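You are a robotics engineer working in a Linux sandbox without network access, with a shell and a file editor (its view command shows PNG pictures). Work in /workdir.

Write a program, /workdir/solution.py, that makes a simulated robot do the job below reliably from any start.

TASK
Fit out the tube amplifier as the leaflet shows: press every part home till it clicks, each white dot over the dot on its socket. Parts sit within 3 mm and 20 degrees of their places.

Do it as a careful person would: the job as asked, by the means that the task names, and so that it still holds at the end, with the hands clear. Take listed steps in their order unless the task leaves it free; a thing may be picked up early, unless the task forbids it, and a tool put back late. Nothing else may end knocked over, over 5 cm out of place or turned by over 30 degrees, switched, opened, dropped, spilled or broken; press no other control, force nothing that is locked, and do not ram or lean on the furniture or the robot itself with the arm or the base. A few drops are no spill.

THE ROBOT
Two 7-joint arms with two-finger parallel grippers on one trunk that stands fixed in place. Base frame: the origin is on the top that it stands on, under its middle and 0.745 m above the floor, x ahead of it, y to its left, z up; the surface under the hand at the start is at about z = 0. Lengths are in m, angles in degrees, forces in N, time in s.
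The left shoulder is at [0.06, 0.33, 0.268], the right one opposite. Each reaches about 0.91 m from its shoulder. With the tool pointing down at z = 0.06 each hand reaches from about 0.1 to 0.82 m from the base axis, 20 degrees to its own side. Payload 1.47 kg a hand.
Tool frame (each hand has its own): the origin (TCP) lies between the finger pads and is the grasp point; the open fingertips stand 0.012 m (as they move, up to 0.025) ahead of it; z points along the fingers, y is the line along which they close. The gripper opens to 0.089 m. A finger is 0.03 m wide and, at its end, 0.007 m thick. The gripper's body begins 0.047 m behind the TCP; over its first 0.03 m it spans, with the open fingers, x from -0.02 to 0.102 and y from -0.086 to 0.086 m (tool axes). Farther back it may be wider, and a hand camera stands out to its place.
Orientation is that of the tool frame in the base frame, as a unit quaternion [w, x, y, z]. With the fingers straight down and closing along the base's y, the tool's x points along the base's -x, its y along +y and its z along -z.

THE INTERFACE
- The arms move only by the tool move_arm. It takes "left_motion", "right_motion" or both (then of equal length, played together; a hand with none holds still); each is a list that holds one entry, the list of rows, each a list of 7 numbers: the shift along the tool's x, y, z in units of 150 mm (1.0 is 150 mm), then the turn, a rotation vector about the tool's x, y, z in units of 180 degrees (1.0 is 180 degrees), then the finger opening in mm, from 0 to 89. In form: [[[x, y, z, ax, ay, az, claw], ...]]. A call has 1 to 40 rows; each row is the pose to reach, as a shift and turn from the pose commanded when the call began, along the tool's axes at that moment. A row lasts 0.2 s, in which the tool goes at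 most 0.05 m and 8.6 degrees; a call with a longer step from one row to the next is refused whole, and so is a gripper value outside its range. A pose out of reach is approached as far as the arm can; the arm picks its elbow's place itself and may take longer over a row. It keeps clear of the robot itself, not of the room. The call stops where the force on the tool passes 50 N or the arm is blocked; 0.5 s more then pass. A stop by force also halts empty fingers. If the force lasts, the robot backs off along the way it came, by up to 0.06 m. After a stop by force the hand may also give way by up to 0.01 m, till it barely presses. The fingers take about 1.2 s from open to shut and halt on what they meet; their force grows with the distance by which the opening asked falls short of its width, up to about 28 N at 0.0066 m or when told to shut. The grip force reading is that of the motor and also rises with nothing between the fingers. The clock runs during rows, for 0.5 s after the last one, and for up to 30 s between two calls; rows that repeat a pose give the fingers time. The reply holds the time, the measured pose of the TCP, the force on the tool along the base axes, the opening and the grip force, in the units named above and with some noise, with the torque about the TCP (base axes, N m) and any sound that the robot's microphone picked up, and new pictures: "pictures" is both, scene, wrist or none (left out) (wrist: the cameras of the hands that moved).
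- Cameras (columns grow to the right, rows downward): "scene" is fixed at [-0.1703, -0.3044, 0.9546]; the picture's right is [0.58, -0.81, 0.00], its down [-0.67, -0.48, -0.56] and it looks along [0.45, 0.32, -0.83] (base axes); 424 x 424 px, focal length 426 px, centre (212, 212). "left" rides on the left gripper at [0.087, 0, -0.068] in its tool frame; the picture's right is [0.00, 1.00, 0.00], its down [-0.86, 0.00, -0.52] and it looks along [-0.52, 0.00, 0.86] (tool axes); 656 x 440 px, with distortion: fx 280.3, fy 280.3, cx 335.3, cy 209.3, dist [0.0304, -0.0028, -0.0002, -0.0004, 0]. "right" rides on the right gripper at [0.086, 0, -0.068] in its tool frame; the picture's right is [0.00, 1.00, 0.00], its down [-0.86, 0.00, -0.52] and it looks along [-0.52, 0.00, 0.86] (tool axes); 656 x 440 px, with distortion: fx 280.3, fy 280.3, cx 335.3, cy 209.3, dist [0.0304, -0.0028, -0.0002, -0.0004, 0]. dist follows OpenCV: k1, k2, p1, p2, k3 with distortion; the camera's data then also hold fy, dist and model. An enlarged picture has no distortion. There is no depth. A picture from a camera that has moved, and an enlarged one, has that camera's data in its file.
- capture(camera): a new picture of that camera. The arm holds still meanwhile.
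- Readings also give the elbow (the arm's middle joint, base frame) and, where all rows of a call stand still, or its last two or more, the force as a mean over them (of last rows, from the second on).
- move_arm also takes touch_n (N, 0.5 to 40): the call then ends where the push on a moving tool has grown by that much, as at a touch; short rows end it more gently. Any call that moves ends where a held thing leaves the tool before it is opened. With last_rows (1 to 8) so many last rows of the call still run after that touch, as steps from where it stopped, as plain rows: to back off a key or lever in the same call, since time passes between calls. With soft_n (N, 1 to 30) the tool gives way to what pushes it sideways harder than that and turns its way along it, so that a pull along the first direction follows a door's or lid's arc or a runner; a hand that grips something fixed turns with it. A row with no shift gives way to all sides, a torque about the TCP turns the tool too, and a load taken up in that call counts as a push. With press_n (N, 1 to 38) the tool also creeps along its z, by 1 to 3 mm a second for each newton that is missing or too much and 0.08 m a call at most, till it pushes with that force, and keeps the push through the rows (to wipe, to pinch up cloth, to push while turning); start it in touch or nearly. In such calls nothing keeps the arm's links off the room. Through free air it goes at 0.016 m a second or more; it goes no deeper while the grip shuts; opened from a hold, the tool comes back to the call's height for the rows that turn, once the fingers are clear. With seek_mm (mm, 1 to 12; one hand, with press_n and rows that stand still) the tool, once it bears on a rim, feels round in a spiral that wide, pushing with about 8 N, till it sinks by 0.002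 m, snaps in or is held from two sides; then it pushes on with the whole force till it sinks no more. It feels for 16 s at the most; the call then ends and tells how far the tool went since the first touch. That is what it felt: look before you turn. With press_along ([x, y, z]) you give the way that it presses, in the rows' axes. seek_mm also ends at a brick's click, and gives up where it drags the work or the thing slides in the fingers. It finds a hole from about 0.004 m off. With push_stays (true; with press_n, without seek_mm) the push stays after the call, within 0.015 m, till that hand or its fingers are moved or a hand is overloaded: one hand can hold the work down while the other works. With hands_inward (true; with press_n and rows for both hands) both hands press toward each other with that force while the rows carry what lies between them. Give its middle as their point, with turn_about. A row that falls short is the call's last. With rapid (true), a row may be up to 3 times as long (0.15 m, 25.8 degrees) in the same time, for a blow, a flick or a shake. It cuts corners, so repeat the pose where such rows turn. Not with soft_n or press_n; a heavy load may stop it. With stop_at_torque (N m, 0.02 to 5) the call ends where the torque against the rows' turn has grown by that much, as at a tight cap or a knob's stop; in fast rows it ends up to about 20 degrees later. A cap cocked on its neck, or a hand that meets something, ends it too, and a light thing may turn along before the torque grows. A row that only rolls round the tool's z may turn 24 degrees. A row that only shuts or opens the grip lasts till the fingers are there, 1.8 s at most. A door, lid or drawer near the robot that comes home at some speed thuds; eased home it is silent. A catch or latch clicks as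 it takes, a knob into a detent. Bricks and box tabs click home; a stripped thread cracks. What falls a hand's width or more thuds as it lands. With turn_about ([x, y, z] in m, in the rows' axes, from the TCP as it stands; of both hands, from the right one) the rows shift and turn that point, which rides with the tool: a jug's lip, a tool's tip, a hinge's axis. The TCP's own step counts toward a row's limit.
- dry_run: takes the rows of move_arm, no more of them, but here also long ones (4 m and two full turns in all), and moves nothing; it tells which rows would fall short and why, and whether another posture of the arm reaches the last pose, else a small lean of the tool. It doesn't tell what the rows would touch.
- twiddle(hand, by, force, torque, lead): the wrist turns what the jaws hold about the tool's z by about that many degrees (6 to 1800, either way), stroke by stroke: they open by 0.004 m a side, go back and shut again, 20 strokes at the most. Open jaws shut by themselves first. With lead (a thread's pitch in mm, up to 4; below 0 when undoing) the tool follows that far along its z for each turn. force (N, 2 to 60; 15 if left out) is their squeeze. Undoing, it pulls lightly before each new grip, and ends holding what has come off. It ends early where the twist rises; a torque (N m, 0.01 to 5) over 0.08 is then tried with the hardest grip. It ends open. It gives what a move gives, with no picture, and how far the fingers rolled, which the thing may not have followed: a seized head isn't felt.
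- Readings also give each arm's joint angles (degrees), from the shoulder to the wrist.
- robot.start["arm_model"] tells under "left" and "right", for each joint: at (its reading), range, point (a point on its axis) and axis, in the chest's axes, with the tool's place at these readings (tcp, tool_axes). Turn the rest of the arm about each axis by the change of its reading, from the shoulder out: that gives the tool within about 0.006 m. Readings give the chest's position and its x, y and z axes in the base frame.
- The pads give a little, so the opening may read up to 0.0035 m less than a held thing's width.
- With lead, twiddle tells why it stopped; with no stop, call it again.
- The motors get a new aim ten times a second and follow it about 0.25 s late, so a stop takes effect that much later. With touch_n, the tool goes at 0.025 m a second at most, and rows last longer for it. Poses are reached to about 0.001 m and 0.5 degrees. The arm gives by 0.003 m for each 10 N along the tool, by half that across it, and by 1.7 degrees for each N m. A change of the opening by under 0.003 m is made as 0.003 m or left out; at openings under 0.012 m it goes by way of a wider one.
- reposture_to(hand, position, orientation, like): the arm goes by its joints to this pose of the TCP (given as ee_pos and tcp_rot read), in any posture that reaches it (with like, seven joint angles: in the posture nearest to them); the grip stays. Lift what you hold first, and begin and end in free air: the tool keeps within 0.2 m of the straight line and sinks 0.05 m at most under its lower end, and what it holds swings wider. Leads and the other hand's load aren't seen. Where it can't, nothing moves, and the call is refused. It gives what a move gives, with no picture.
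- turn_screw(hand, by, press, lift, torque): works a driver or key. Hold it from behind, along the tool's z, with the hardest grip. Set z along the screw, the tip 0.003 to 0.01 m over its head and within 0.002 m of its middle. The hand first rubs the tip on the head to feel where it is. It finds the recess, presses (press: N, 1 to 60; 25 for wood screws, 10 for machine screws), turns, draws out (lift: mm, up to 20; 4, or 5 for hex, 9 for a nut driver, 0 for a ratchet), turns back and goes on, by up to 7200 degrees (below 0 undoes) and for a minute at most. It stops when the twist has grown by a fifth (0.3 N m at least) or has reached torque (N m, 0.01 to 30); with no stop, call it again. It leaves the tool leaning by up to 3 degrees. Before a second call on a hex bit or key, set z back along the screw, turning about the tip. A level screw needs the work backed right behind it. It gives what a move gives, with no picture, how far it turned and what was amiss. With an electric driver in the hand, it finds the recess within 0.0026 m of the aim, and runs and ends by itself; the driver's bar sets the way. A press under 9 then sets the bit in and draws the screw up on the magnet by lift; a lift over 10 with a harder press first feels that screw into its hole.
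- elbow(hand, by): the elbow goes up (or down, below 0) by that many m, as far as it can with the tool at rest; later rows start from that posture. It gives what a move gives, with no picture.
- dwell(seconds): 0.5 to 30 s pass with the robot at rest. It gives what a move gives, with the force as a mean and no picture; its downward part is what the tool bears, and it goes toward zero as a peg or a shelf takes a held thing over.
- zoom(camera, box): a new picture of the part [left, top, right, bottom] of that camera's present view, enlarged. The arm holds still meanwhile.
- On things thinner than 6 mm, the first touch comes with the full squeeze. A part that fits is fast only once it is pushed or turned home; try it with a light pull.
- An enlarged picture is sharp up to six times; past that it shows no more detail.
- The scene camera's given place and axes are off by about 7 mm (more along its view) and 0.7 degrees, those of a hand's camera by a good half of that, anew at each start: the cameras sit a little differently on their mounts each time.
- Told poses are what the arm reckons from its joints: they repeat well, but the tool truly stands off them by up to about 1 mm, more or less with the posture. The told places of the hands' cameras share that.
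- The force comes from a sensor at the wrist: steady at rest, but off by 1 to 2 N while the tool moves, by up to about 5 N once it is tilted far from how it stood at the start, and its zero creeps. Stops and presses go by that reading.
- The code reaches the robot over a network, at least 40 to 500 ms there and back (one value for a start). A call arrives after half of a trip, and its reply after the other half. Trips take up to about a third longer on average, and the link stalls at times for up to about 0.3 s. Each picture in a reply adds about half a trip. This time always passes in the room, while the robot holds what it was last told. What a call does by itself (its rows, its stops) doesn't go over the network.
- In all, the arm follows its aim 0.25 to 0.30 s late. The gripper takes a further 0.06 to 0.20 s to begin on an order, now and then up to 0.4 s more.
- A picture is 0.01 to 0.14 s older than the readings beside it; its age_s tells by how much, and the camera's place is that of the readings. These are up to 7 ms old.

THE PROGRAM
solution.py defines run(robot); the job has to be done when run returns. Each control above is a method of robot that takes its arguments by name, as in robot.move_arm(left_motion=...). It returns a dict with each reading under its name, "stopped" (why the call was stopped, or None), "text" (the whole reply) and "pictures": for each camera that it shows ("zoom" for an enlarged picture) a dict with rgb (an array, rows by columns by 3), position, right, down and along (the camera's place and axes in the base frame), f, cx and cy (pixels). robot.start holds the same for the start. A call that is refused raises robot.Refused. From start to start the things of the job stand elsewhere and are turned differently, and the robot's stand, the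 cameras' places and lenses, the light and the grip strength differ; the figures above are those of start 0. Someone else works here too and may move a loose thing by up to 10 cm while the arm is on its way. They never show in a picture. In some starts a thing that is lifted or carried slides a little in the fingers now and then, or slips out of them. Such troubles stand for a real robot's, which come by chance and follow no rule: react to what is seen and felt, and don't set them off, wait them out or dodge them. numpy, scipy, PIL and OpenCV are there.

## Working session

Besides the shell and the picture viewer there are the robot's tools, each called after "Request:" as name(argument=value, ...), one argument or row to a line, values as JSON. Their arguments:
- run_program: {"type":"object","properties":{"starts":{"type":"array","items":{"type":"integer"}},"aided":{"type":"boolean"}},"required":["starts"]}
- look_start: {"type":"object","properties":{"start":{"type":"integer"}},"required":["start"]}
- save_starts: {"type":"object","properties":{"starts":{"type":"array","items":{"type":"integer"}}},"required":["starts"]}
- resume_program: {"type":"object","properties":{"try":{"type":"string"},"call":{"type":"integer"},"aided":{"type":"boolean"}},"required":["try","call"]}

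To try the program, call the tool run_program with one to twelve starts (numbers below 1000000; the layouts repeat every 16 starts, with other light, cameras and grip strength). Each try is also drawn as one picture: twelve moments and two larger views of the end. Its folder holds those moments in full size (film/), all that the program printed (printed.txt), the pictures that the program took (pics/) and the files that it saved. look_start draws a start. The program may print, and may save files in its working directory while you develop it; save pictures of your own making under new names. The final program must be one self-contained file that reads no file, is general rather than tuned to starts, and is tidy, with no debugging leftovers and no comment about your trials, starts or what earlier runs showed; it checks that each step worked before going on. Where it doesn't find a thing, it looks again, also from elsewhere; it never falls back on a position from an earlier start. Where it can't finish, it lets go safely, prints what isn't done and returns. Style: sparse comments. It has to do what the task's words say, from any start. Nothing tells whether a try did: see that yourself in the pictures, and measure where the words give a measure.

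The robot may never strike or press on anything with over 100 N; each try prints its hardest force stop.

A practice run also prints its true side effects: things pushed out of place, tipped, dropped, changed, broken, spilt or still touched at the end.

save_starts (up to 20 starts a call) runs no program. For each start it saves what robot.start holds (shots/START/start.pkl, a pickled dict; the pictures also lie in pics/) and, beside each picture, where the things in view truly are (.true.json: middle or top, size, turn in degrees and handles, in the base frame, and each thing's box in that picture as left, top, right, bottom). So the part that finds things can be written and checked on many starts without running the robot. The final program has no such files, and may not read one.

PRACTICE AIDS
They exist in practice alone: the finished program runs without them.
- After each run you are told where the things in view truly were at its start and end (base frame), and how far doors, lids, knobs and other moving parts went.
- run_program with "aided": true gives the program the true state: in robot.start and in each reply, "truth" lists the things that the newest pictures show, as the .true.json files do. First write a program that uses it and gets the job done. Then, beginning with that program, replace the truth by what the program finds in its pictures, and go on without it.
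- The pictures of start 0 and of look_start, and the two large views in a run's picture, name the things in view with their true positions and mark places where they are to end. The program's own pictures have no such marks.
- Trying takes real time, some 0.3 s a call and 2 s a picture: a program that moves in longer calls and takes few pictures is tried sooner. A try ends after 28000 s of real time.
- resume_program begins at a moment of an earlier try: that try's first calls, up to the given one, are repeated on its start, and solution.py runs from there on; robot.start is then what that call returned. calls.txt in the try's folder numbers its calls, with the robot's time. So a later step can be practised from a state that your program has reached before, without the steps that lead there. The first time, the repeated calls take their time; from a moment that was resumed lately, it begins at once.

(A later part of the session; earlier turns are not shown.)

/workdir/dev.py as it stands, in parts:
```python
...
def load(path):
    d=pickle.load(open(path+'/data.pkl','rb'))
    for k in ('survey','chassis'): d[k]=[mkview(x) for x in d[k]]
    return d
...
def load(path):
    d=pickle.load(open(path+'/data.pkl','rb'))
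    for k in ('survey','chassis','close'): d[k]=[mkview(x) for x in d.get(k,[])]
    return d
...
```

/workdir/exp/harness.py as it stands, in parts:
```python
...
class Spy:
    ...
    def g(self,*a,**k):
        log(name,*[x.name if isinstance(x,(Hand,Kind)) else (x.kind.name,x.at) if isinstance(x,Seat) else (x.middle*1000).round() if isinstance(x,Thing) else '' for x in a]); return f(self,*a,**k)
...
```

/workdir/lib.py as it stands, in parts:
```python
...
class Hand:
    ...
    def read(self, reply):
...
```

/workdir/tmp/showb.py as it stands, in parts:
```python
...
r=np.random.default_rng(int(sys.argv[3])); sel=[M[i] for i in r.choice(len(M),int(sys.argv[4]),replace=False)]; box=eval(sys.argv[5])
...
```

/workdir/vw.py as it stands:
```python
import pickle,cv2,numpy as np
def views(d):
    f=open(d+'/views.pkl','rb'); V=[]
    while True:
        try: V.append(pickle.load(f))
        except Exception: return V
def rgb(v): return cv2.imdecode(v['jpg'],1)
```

View /workdir/tmp/m.png

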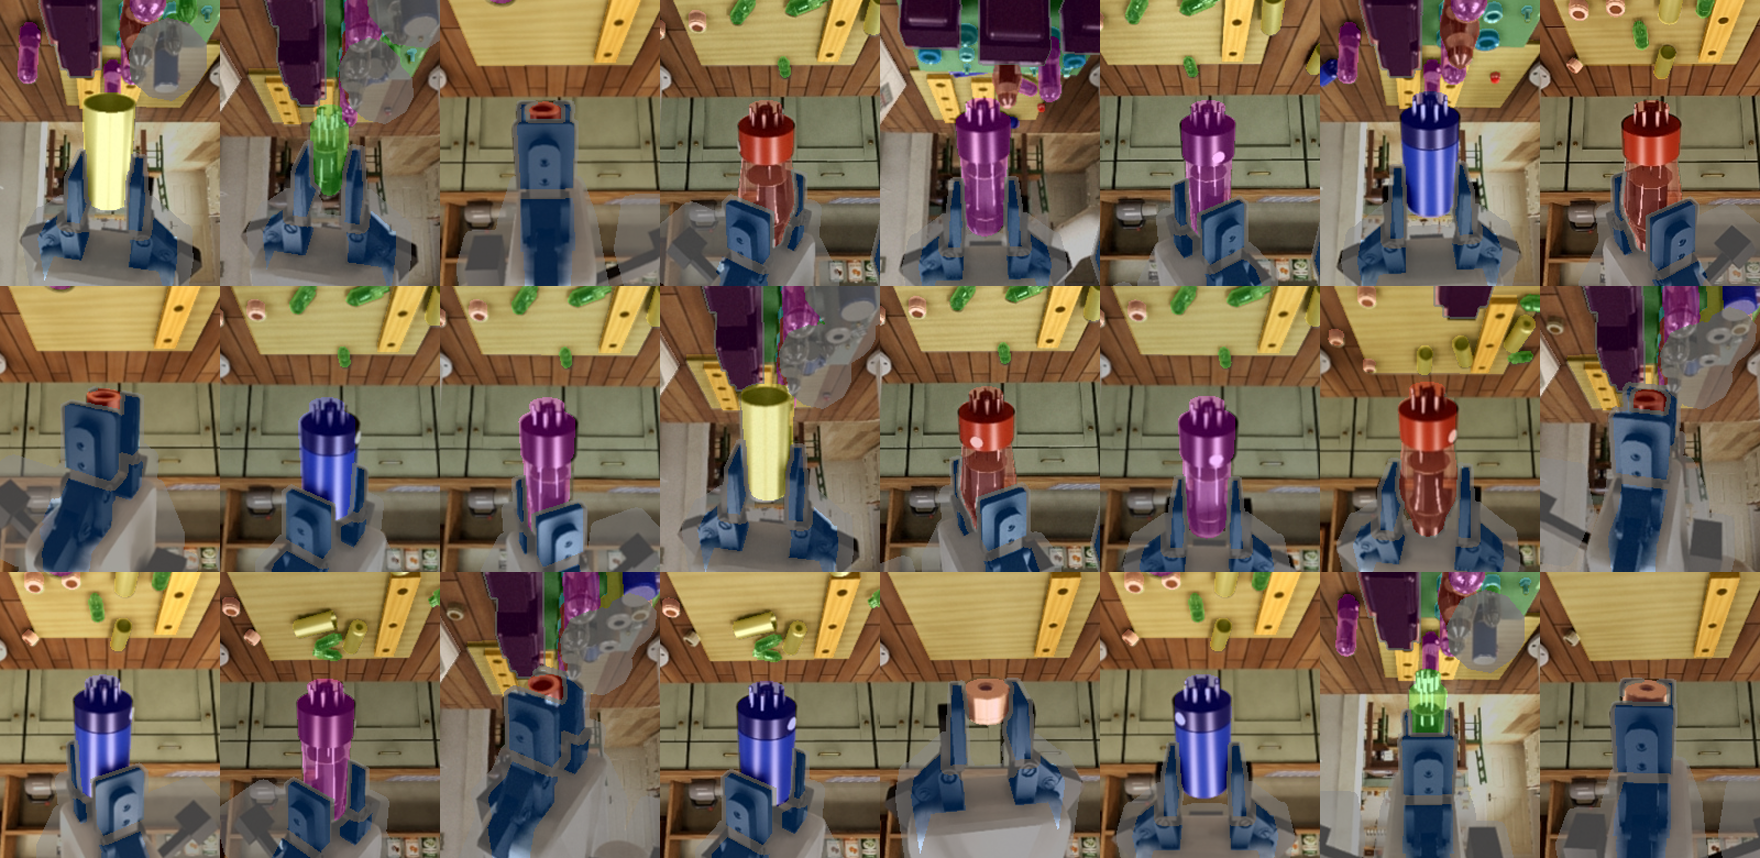

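```bash
cd /workdir && ls && wc -l src/*.py exp/*.py *.py
```

```text
build.py
dev.py
ds
exp
label0.py
label1.py
lib.py
mkds.py
mont.py
pack.py
pics
raster.py
refine.py
runs
shots
solution.py
src
start0
tmp
train.py
vw.py
   113 src/a_base.py
   197 src/b_arm.py
   162 src/c_shapes.py
   346 src/d_sight.py
   188 src/e_grips.py
    86 src/f_bench.py
   369 src/g_job.py
    33 exp/collect.py
    45 exp/collect2.py
    25 exp/common.py
    56 exp/harness.py
    54 exp/m1.py
    84 exp/m2.py
    45 exp/t1.py
    13 exp/t2.py
    10 exp/t3.py
     7 exp/t4.py
    12 exp/t5.py
    16 exp/t6.py
     7 build.py
    53 dev.py
    53 label0.py
    18 label1.py
  2174 lib.py
    82 mkds.py
    15 mont.py
     5 pack.py
    91 raster.py
    55 refine.py
  2318 solution.py
   170 train.py
     7 vw.py
  6909 total
```

```bash
cd /workdir && cat train.py && cat mkds.py && cat pack.py && cat build.py
```

```text
import os; os.environ['OMP_NUM_THREADS']=os.environ['OPENBLAS_NUM_THREADS']='1'
import numpy as np, cv2, pickle, glob, sys, time, multiprocessing as mp
from scipy.linalg.blas import sgemm
cv2.setNumThreads(0); F=np.float32
NC=15; WID=[24,32,32,32,32]; ENC=[1,1,2,1,1]; UNIT=16.
def shapes():
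    S=[(9,12,WID[0])]
    for i,w in enumerate(WID):
        if i: S.append((1,4*WID[i-1],w))
        S+=[(9,w,w)]*ENC[i]
    for i in (3,2,1,0): S+=[(1,WID[i+1],WID[i]),(9,WID[i],WID[i])]
    return S+[(1,WID[0],NC+3)]
SH=shapes(); SIZES=[t*a*b+b for t,a,b in SH]; OFF=np.r_[0,np.cumsum(SIZES)]
def split(v): return [(v[o:o+t*a*b].reshape(t,a,b),v[o+t*a*b:o+t*a*b+b]) for o,(t,a,b) in zip(OFF,SH)]
def padded(x):
    H,W,C=x.shape; p=np.zeros((H+3,W+2,C),F); p[1:H+1,1:W+1]=x; return p.reshape(-1,C)
def c3(p,w,H,W):
    n=H*(W+2); y=np.empty((n,w.shape[2]),F)
    for a in range(0,n,1024):
        b=min(n,a+1024); yt=y[a:b].T
        for t in range(9):
            o=t//3*(W+2)+t%3; sgemm(1.,w[t].T,p[a+o:b+o].T,1. if t else 0.,yt,overwrite_c=1)
    return y.reshape(H,W+2,-1)[:,:W]
def fold(x): H,W,C=x.shape; return x.reshape(H//2,2,W//2,2,C).transpose(0,2,1,3,4).reshape(H//2,W//2,4*C)
def unfold(x): H,W,C=x.shape; return x.reshape(H,W,2,2,C//4).transpose(0,2,1,3,4).reshape(2*H,2*W,C//4)
def forward(P,img):
    tape=[]; it=iter(range(len(P)))
    def conv(x):
        i=next(it); w,b=P[i]; H,W,C=x.shape
        if len(w)==9: p=padded(x); y=c3(p,w[:],H,W)+b
        else: p=x.reshape(-1,C); y=(p@w[0]+b).reshape(H,W,-1)
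        tape.append(p); return y
    acts=[]
    def relu(x): np.maximum(x,0,out=x); acts.append(x); return x
    x=relu(conv(fold(img))); skips=[]
    for i in range(5):
        if i: x=relu(conv(fold(x)))
        for _ in range(ENC[i]): y=conv(x); y+=x; x=relu(y)
        skips.append(x)
    for i in (3,2,1,0):
        x=relu(skips[i]+conv(x).repeat(2,0).repeat(2,1)); y=conv(x); y+=x; x=relu(y)
    return conv(x),tape,acts
def backward(P,PT,G,d,tape,acts):
    idx=[len(P)]
    def conv(d,need=True):
        idx[0]-=1; i=idx[0]; w,_=P[i]; gw,gb=G[i]; p=tape[i]; H,W,C=d.shape
        if len(w)==1:
            d2=d.reshape(-1,C); gw[0]+=p.T@d2; gb+=np.ones(len(d2),F)@d2; return (d2@w[0].T).reshape(H,W,-1)
        q=padded(d); n=H*(W+2); gb+=np.ones(len(q),F)@q
        for a in range(0,n,1024):
            b=min(n,a+1024); qt=q[W+3+a:W+3+b].T
            for t in range(9):
                o=t//3*(W+2)+t%3; sgemm(1.,qt,p[a+o:b+o].T,1.,gw[t].T,trans_b=1,overwrite_c=1)
        return c3(q,PT[i],H,W) if need else None
    def relu(d): return d*(acts.pop()>0)
    d=conv(d); ds=[]
    for i in range(4):
        d=relu(d); d=relu(d+conv(d)); ds.append(d)
        d=conv(d[::2,::2]+d[1::2,::2]+d[::2,1::2]+d[1::2,1::2])
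    for i in (4,3,2,1,0):
        if i<4: d=d+ds[i]
        for _ in range(ENC[i]): d=relu(d); d=d+conv(d)
        if i: d=unfold(conv(relu(d)))
    conv(relu(d),False)
def prep(rgb): return (np.sqrt(rgb.astype(F))*F(.25)-F(2.6))
class Data:
    def __init__(s,pats):
        s.groups=[]
        for pat,w in pats:
            items=[]
            for f in sorted(glob.glob(f'/workdir/ds/{pat}.pkl')):
                mm=np.memmap(f[:-3]+'bin',np.uint8,'r')
                for m in pickle.load(open(f,'rb')): H,W,_=m['shape']; o=m['at']; m['a']=np.asarray(mm[o:o+H*W*3]).reshape(H,W,3); m['b']=np.asarray(mm[o+H*W*3:o+H*W*5]).reshape(H,W,2); items.append(m)
            if items: s.groups.append((items,w))
        s.p=np.array([w for _,w in s.groups]); s.p=s.p/s.p.sum()
    def pick(s,r):
        g=s.groups[r.choice(len(s.groups),p=s.p)][0]; return g[r.integers(len(g))]
    def crop(s,r,m,c,mmpx,S,target=None,jit=.3):
        target=target or np.exp(r.uniform(np.log(.5),np.log(1.6))); k=np.clip(mmpx/target,.55,1.35); a=r.uniform(0,7)
        A=k*np.array([[np.cos(a),-np.sin(a)],[np.sin(a),np.cos(a)]])*(1+r.normal(0,.03,2))*[r.choice([-1,1]),1]
        M=np.c_[A,S/2+r.uniform(-jit,jit,2)*S-A@c]
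        rgb=cv2.warpAffine(m['a'],M,(S,S),flags=cv2.INTER_CUBIC if r.random()<.6 else cv2.INTER_LINEAR,borderMode=cv2.BORDER_REFLECT).astype(F)
        ids,hs=cv2.split(cv2.warpAffine(m['b'],M,(S,S),flags=cv2.INTER_NEAREST,borderValue=(255,0)))
        e=m['ends'].copy(); e[:,1:3]=e[:,1:3]@A.T+M[:,2]; e[:,3:5]=e[:,3:5]@A.T+M[:,2]
        return rgb,ids,hs,e,mmpx/k
    def part(s,r,m):
        w=(m['vis']*m['ends'][:,5]**2>120)*(m['ends'][:,5]<2.1)*m.get('focus',1)
        if w.sum()==0: return None
        w=w*np.array([2,1,1.3,1.3,1.5,1.3,2.5])[m['ends'][:,0].astype(int)-8]
        i=r.choice(len(w),p=w/w.sum()); e=m['ends'][i]; return i,(e[1:3]+e[3:5])/2,e[5]
    def sample(s,r,S=160):
        m=s.pick(r); u=r.random(); p=s.part(r,m) if u<.62 else None; H,W,_=m['shape']
        if p: c,mm=np.clip(p[1],30,[W-30,H-30]),p[2]
        elif u<.76 and len(m['sock']): c,mm=m['sock'][r.integers(len(m['sock']))].astype(float),m['scale']
        else: c,mm=r.uniform(50,[W-50,H-50]),m['scale']
        rgb,ids,hs,ends,mm=s.crop(r,m,c,mm,S)
        if r.random()<.15:
            k=cv2.GaussianBlur((ids==0).astype(F),(0,0),1.)[...,None]
            rgb=rgb*(1-k)+k*(rgb[...,r.permutation(3)]*r.uniform(.4,1.5,3).astype(F)+F(r.uniform(0,40)))
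        if r.random()<.35:
            for _ in range(r.integers(1,4)):
                n=s.pick(r); p=s.part(r,n)
                if not p or p[2]/mm>1.35 or p[2]/mm<.5: continue
                a,b,h,e,_=s.crop(r,n,p[1],p[2],S,mm,.4); k=(b==16+p[0])
                if (cv2.dilate(k.astype(np.uint8),np.ones((5,5),np.uint8))&((b==255)|(b==7))).sum()>8: continue
                sh=cv2.blur(k.astype(F),(9,9)); rgb*=(1-F(r.uniform(0,.6))*np.roll(sh,r.integers(-3,4,2),(0,1)))[...,None]
                al=cv2.GaussianBlur(k.astype(F),(3,3),.6)[...,None]; rgb=rgb*(1-al)+a*al
                ids[k]=16+len(ends); hs[k]=h[k]; ends=np.vstack([ends,e[p[0]]])
        g=np.exp(r.normal(0,.16)+r.normal(0,.05,3)).astype(F); gam=F(np.exp(r.normal(0,.12)))
        rgb=255*(np.maximum(rgb,0)/255*g)**gam
        grey=rgb@np.full((3,1),1/3,F); rgb=grey+(rgb-grey)*F(np.exp(r.normal(0,.13)))
        if r.random()<.3: rgb=cv2.GaussianBlur(rgb,(0,0),r.uniform(.4,1.))
        if r.random()<.6: rgb+=r.standard_normal(rgb.shape,F)*F(r.uniform(0,5))
        return np.clip(rgb,0,255),ids,hs,ends
CW=np.array([1,1,1.3,1,1,1,4,.7,3,3,3,4,3,5,6],F); EYE=np.eye(NC+1,dtype=F)[:,:NC]
def loss(out,ids,hs,ends):
    lut=np.full(256,NC); lut[:8]=range(8); lut[16:16+len(ends)]=ends[:,0]; c=lut[ids]
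    T=(EYE[c[::2,::2]]+EYE[c[1::2,::2]]+EYE[c[::2,1::2]]+EYE[c[1::2,1::2]])*F(.25); mass=T@np.ones(NC,F)
    w=cv2.dilate(T@CW,np.ones((5,5),np.uint8))*(mass>.9)
    z=out[...,:NC]; e=np.exp(np.clip(z-z.max(-1,keepdims=True),-40,0)); p=e/(e@np.ones(NC,F))[...,None]; n=F(w.size)
    d=np.zeros_like(out); d[...,:NC]=(p-T)*(w/n)[...,None]; l1=-(w*((T*np.log(p+1e-7))@np.ones(NC,F))).sum()/n
    i=ids[::2,::2]; k=(i==ids[1::2,1::2])&(i>=16)&(i<255); l2=np.zeros(3)
    if k.any():
        j=i[k]-16; yy,xx=np.nonzero(k); u=np.stack([xx,yy],1)*2+.5; mid=(ends[:,1:3]+ends[:,3:5])/2; n=np.hypot(*(ends[:,3:5]-ends[:,1:3]).T)
        t=np.c_[(mid[j]-u)/UNIT,(hs[::2,::2][k]/255+hs[1::2,1::2][k]/255)-1]
        area=np.bincount(j)[j]; size=n[j]+20/ends[j,5].clip(.6,1.3)
        ww=(.15*np.minimum(area,60)/60/area)[:,None]*np.c_[(60/size)[:,None]*[.7,.7],np.where(ends[j,0]==12,6.,2.5)]
        er=out[k][:,NC:]-t; eps=np.array([.15,.15,.5]); rt=np.sqrt(er**2+eps**2)
        e=ww*(rt-eps); l2=np.array([e[:,:2].sum(),e[ends[j,0]!=12,2].sum(),e[ends[j,0]==12,2].sum()]); dd=d[k]; dd[:,NC:]=ww*er/rt; d[k]=dd
    return d,l1,l2
def newton(G):
    X=G/(np.linalg.norm(G)+1e-9); tr=X.shape[0]>X.shape[1]; X=X.T if tr else X
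    for _ in range(5): A=X@X.T; X=3.4445*X+(-4.775*A+2.0315*A@A)@X
    return X.T if tr else X
def quant(v,step=.22):
    q=v.copy(); ints=[]; sc=[]
    for i,(w,b) in enumerate(split(q)):
        s=np.float16(np.maximum(w.std()*(step if 0<i<len(SH)-1 else .04),np.abs(w).max()/127)).astype(F); n=np.round(w/s); w[:]=n*s; ints.append(n.astype(np.int8)); sc.append(s)
    return q,ints,sc
def work(W,Gs,seed,pats,B,conn):
    r=np.random.default_rng(seed); D=Data(pats); P=split(W); G=split(Gs)
    def step():
        Gs[:]=0; PT=[np.ascontiguousarray(w[::-1].transpose(0,2,1)) for w,_ in P]; L=np.zeros(4)
        for _ in range(B):
            rgb,ids,hs,ends=D.sample(r); out,tape,acts=forward(P,prep(rgb)); d,a,b=loss(out,ids,hs,ends); backward(P,PT,G,d,tape,acts); L+=np.r_[a,b]
        return L/B
    if conn is None: return step
    while conn.recv(): conn.send(step())
if __name__=='__main__':
    name,init,steps,lr,pats=sys.argv[1],sys.argv[2],int(sys.argv[3]),float(sys.argv[4]),eval(sys.argv[5]); B=4
    N=OFF[-1]; W,G0,G1=[np.frombuffer(mp.RawArray('f',int(N)),F) for _ in range(3)]; r=np.random.default_rng(); V=np.zeros(N,F)
    if init=='-':
        for i,(w,b) in enumerate(split(V)):
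            t,a,c=w.shape; w[:]=r.normal(0,np.sqrt(2/(t*a))*(.3 if t==9 and i else .1 if i==len(SH)-1 else .7),w.shape)
    else: V[:]=np.load(init)
    a,b=mp.Pipe(); pr=mp.Process(target=work,args=(W,G1,r.integers(1<<30),pats,B,b),daemon=True); pr.start(); step=work(W,G0,r.integers(1<<30),pats,B,None)
    M=np.zeros(N,F); M2=np.zeros(N,F); t0=time.time(); acc=[]; gn=None
    for it in range(1,steps+1):
        f=it/steps; W[:]=quant(V)[0] if f>.93 else V
        a.send(1); L=(step()+a.recv())/2; g=(G0+G1)/(2*B); acc.append(L)
        n=np.linalg.norm(g); gn=n if gn is None else .98*gn+.02*min(n,2*gn); g*=min(1,2*gn/n)
        l=lr*min(1,it/100)*min(1,(1-f)/.6+.01); M=.95*M+.05*g; M2=.995*M2+.005*g*g; U=.95*M+.05*g
        A=(U/(1-.95**it)/(np.sqrt(M2/(1-.995**it))+1e-9)).astype(F)
        for i,((w,bb),(u,_),(aw,ab)) in enumerate(zip(split(V),split(U),split(A))):
            t,ci,co=w.shape; bb-=l*.5*ab
            if i==len(SH)-1: w-=l*.5*aw
            else: w*=1-l*.015; w-=l*newton(u.reshape(-1,co)).reshape(w.shape)
        if it%500==0 or it==50:
            print(it,np.mean(acc,0).round(4),round(time.time()-t0),flush=True); acc=[]; np.save(f'/workdir/tmp/{name}.npy',V)
    a.send(0); np.save(f'/workdir/tmp/{name}.npy',V)
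"""python3 mkds.py runs/020_start48 ... : label the views of aided runs -> ds/bNAME.pkl (jpg + png)"""
from raster import *
import vw, sys, collections
NAMES=['rectifier','power','capacitor','radio','shield','knob','jewel']
class Fixed(Thing):
    def freedom(self): return Thing.freedom(self)*.02
def kind_of(t): return next((KINDS[i] for i,n in enumerate(NAMES) if n in t['name']),None)
def mid(k,P): return P.apply(Z*k.length/2)
def why(r): return next(f for f in r['stack'] if f not in('view','travel','g','follow','capture'))
def mk(r):
    v=View.__new__(View); v.rgb=vw.rgb(r); v.f,v.centre,v.size,v.hand=r['f'],r['centre'],r['size'],r['hand']; v.told=Pose(*r['told']); v.pose=Pose(*r['pose']); v.tool=Pose(*r['tool']); v.r=r
    return study(v)
BALL=np.array([np.sqrt(1-z*z)*level(137.5*i)+z*Z for i,z in enumerate(np.linspace(-1,1,30))])
def scene(r,labs,C,present):
    T=[(kind_of(t),np.array(t['centre']),t['tilt']) for t in r['truth'] if kind_of(t)]; used=set(); parts=[]; balls=[]; held=[]
    def match(k,P,d,dt):
        c=[(np.linalg.norm(c-mid(k,P)),i) for i,(kk,c,t) in enumerate(T) if kk is k and i not in used and abs(t-angle(P.axis,Z))<dt]
        if c and min(c)[0]<d: used.add(min(c)[1]); return T[min(c)[1]]
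    for tool,w,h in r['hands']:
        if h:
            k=KINDS[h[0]-8]; P=Pose(*tool)@Pose(*h[1]); t=match(k,P,.012,3.5)
            if t: P=P.shifted(.8*(t[1]-mid(k,P)))
            if t or (len(r['truth'])>=16 and not any(kk is k and np.linalg.norm(c-mid(k,P))<.03 for kk,c,_ in T)): held.append(len(parts)); parts.append((k,P))
            else: balls.append((mid(k,P),k.length*.65))
    loose=[(KINDS[l-8],Pose(*P)) for l,P in r['loose']]
    for i,(k,P) in enumerate(labs):
        near=[j for j,(kk,Q) in enumerate(loose) if kk is k and np.linalg.norm(mid(k,Q)-mid(k,P))<.012]
        if match(k,P,.0025,7): present[i]=True
        elif r['fixtures'] and not near: present[i]=False
        elif any(kk is k and np.linalg.norm(c-mid(k,P))<.02 for kk,c,_ in T): present[i]=False
        if present[i]: parts.append((k,P))
        if near: loose.pop(near[0])
    B=Bench([]); B.fixtures=[Thing(CHASSIS,C)]
    for s,done in zip(B.seats,r['done']):
        P=B.home(s); P.p[2]={SMALL:.0485,SHIELD:.0455,KNOB:.0485,JEWEL:.049}.get(s.kind,.046)
        if match(s.kind,P,.002,2.5): parts.append((s.kind,P))
        elif done and not(s.kind is SMALL and r['done'][B.seats.index(s)+3]): balls.append((mid(s.kind,P),s.kind.length*.6+.006))
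    for i,(k,c,t) in enumerate(T):
        if i in used: continue
        q=[Q for kk,Q in loose if kk is k and np.linalg.norm(mid(k,Q)-c)<.003 and abs(angle(Q.axis,Z)-t)<5]
        if t<=2: parts.append((k,Pose(c-Z*k.length/2)))
        elif q and k.waists: parts.append((k,q[0]))
        else: balls.append((c,np.hypot(k.length/2,k.radius)+.004))
    return parts,balls,held
def build(d,show):
    n=int(d.split('start')[-1]); fx,labs=layout(n%16); C=loadc(RUNS[n%16])['C']; R=vw.views(d); seen=collections.Counter(); V=[]
    for r in R:
        key=(why(r),r['hand'],sum(r['done']),*np.round(r['tool'][0]/.08).astype(int),bool(r['hands'][0][2] or r['hands'][1][2])); seen[key]+=1
        if seen[key]<=(12 if key[0]=='inspect' else 3): V.append(mk(r))
    S=[v for v in V if why(v.r)=='survey'][:18]
    trim={v.hand:v.told.inverse()@v.pose for v in V[::-1] if why(v.r)!='survey' and v.r['fixtures']}
    trim={h:Pose() for h in trim}
    for v in S: v.pose=v.told
    ch=Thing(CHASSIS,C); things=[ch]+[Fixed(s,P) for s,P in fx]+[Fixed([k],P) for k,P in labs]
    trim=fit(things,S,(16,10,6,4,3),slack=(.006,.012)); print(d,len(R),len(V),'chassis moved',ch.pose.gap(C),{h:(t.p*1000).round(1) for h,t in trim.items()},[round(t.support,2) for t in things[:4]],flush=True)
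    C=ch.pose; fx=fx+[(CHASSIS,C)]; present=[True]*len(labs); meta=[]; ims=[]
    for v in V:
        r=v.r; v.pose=v.told@trim[v.hand]; mount=v.pose.inverse()@v.tool; parts,balls,held=scene(r,labs,C,present)
        t=[t for t in r['truth'] if t['name'].endswith('chassis')]
        if t and np.linalg.norm(t[0]['centre'][:2]-C.p[:2])>.003: print('chassis moved'); break
        if not held or why(r) not in('inspect','pass_over'):
            before=v.pose; fit([Fixed(s,P) for s,P in fx]+[Fixed([k],P) for i,(k,P) in enumerate(parts) if i not in held],[v],(4,3),slack=(.0005,.001))
            for i in held: parts[i]=(parts[i][0],v.pose@before.inverse()@parts[i][1])
        hands=[(v.pose@mount,w,True) if h==v.hand else (Pose(*tool),w,False) for h,(tool,w,_) in zip(('left','right'),r['hands'])]
        ids,ends=raster(v,fx,parts,hands); lab=ids[...,0].copy()
        for c,rad in balls:
            pts=c+BALL*rad*1.1
            if v.pose.local(pts)[:,2].min()>.005: cv2.fillConvexPoly(lab,cv2.convexHull(np.clip(v.project(pts),-3000,3000).astype(np.int32)),255)
        p=cv2.resize(v.odds[...,8:15].sum(-1).astype(np.float32)/255,tuple(v.size.tolist()))
        extra=cv2.morphologyEx(np.uint8((p>.8)&(lab<16)&(lab!=FINGER)&(lab!=SHEET)),cv2.MORPH_OPEN,np.ones((9,9),np.uint8))
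        if why(r)=='survey' and len(meta)>20: lab[cv2.dilate(extra,np.ones((13,13),np.uint8))>0]=255
        for i in range(len(parts)):
            m=lab==16+i
            if i not in held and m.sum()>60 and p[m].mean()<.15 and why(r) in('survey','look','take'): lab[cv2.dilate(np.uint8(m),np.ones((9,9),np.uint8))>0]=255
        ids[...,0]=lab; focus=np.array([8. if i in held else 3. if P.p[2]>.04 and abs(P.axis[2])>.99 else 1 for i,(k,P) in enumerate(parts)])
        meta.append(dict(jpg=r['jpg'],png=cv2.imencode('.png',np.hstack([lab,ids[...,1]]))[1],shape=v.rgb.shape,ends=ends,vis=np.bincount(lab.ravel(),minlength=256)[16:16+len(ends)],focus=focus,
                    scale=(v.pose.p[2]-.03)/v.f*1000,sock=np.argwhere(lab==SOCKET)[::40,::-1].astype(np.int16),why=why(r),n=r['n'])); v.rgb=v.odds=None
    pickle.dump(meta,open(f'/workdir/ds/b{os.path.basename(d)}.pkl','wb'))
def painted(m):
    a=cv2.imdecode(m['jpg'],1); b=cv2.imdecode(m['png'],0); return paint(a,b[:,:a.shape[1]].copy(),m['ends'])
if __name__=='__main__':
    for d in sys.argv[1:]: build(d,False)
import sys, lzma, base64, numpy as np, train
V=np.load(sys.argv[1]); q,ints,sc=train.quant(V); b=b''
for (w,bias),n,s in zip(train.split(q),ints,sc): b+=bytes(w.shape)+np.r_[s,bias.astype(np.float16)].astype(np.float32).tobytes()+n.tobytes()
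t=base64.b85encode(lzma.compress(b,filters=[dict(id=lzma.FILTER_LZMA2,preset=9,lc=0,lp=0,pb=0,nice_len=2,depth=1,mf=lzma.MF_HC3,mode=lzma.MODE_NORMAL)])).decode()
open('/workdir/tmp/weights.py','w').write('\n\n# The layers of Net, packed.\nWEIGHTS = """\n'+''.join(t[i:i+120]+'\n' for i in range(0,len(t),120))+'"""\n'); print(len(t))
import sys, glob
s=''.join(open(f).read() for f in sorted(glob.glob('/workdir/src/*.py'))); w=open('/workdir/tmp/weights.py').read()
open('/workdir/lib.py','w').write(s+w)
args=sys.argv[1:]
if args!=['lib']:
    for a in args: s+='\n\n'+open(a).read()
    open('/workdir/solution.py','w').write(s+w)
```

```bash
cd /workdir && python3 - <<'E'
s=open('train.py').read()
old=s[s.index("                mm=np.memmap(f[:-3]+'bin'"):s.index("            if items: s.groups")]
new="""                ms=pickle.load(open(f,'rb'))
                if 'jpg' in ms[0]: items+=[m for m in ms for _ in range({'inspect':1,'hover_check':2,'pass_over':2}.get(m['why'],1))]; continue
                mm=np.memmap(f[:-3]+'bin',np.uint8,'r')
                for m in ms: H,W,_=m['shape']; o=m['at']; m['a']=np.asarray(mm[o:o+H*W*3]).reshape(H,W,3); m['b']=np.asarray(mm[o+H*W*3:o+H*W*5]).reshape(H,W,2); items.append(m)
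"""
s=s.replace(old,new)
s=s.replace("""g=s.groups[r.choice(len(s.groups),p=s.p)][0]; return g[r.integers(len(g))]""","""g=s.groups[r.choice(len(s.groups),p=s.p)][0]; m=g[r.integers(len(g))]
        if 'jpg' not in m: return m
        a=cv2.imdecode(m['jpg'],1); b=cv2.imdecode(m['png'],0); W=a.shape[1]; return dict(m,a=a,b=np.dstack([b[:,:W],b[:,W:]]))""")
open('train.py','w').write(s)
E
cat tmp/showb.py; python3 - <<'E'
import pickle,glob,collections
c=collections.Counter()
for f in glob.glob('/workdir/ds/b*.pkl'):
    for m in pickle.load(open(f,'rb')): c[m['why']]+=1
print(c)
E
export OMP_NUM_THREADS=1; python3 tmp/showb.py 'b*' hover_check,pass_over,take 1 12 '(0,0,656,440)' 3 0.8
```

```text
import sys; sys.path.insert(0,'/workdir')
from mkds import *
M=[m for f in sorted(glob.glob('/workdir/ds/%s.pkl'%sys.argv[1])) for m in pickle.load(open(f,'rb')) if m['why'] in sys.argv[2].split(',')]
r=np.random.default_rng(int(sys.argv[3])); sel=[M[i] for i in r.choice(len(M),int(sys.argv[4]),replace=False)]; box=eval(sys.argv[5])
mont([painted(m)[box[1]:box[3],box[0]:box[2]] for m in sel],int(sys.argv[6]),'/workdir/tmp/m.png',float(sys.argv[7]))
Counter({'inspect': 342, 'look': 238, 'survey': 216, 'take': 129, 'pass_over': 96, 'push': 85, 'press_home': 73, 'measure': 69})
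```

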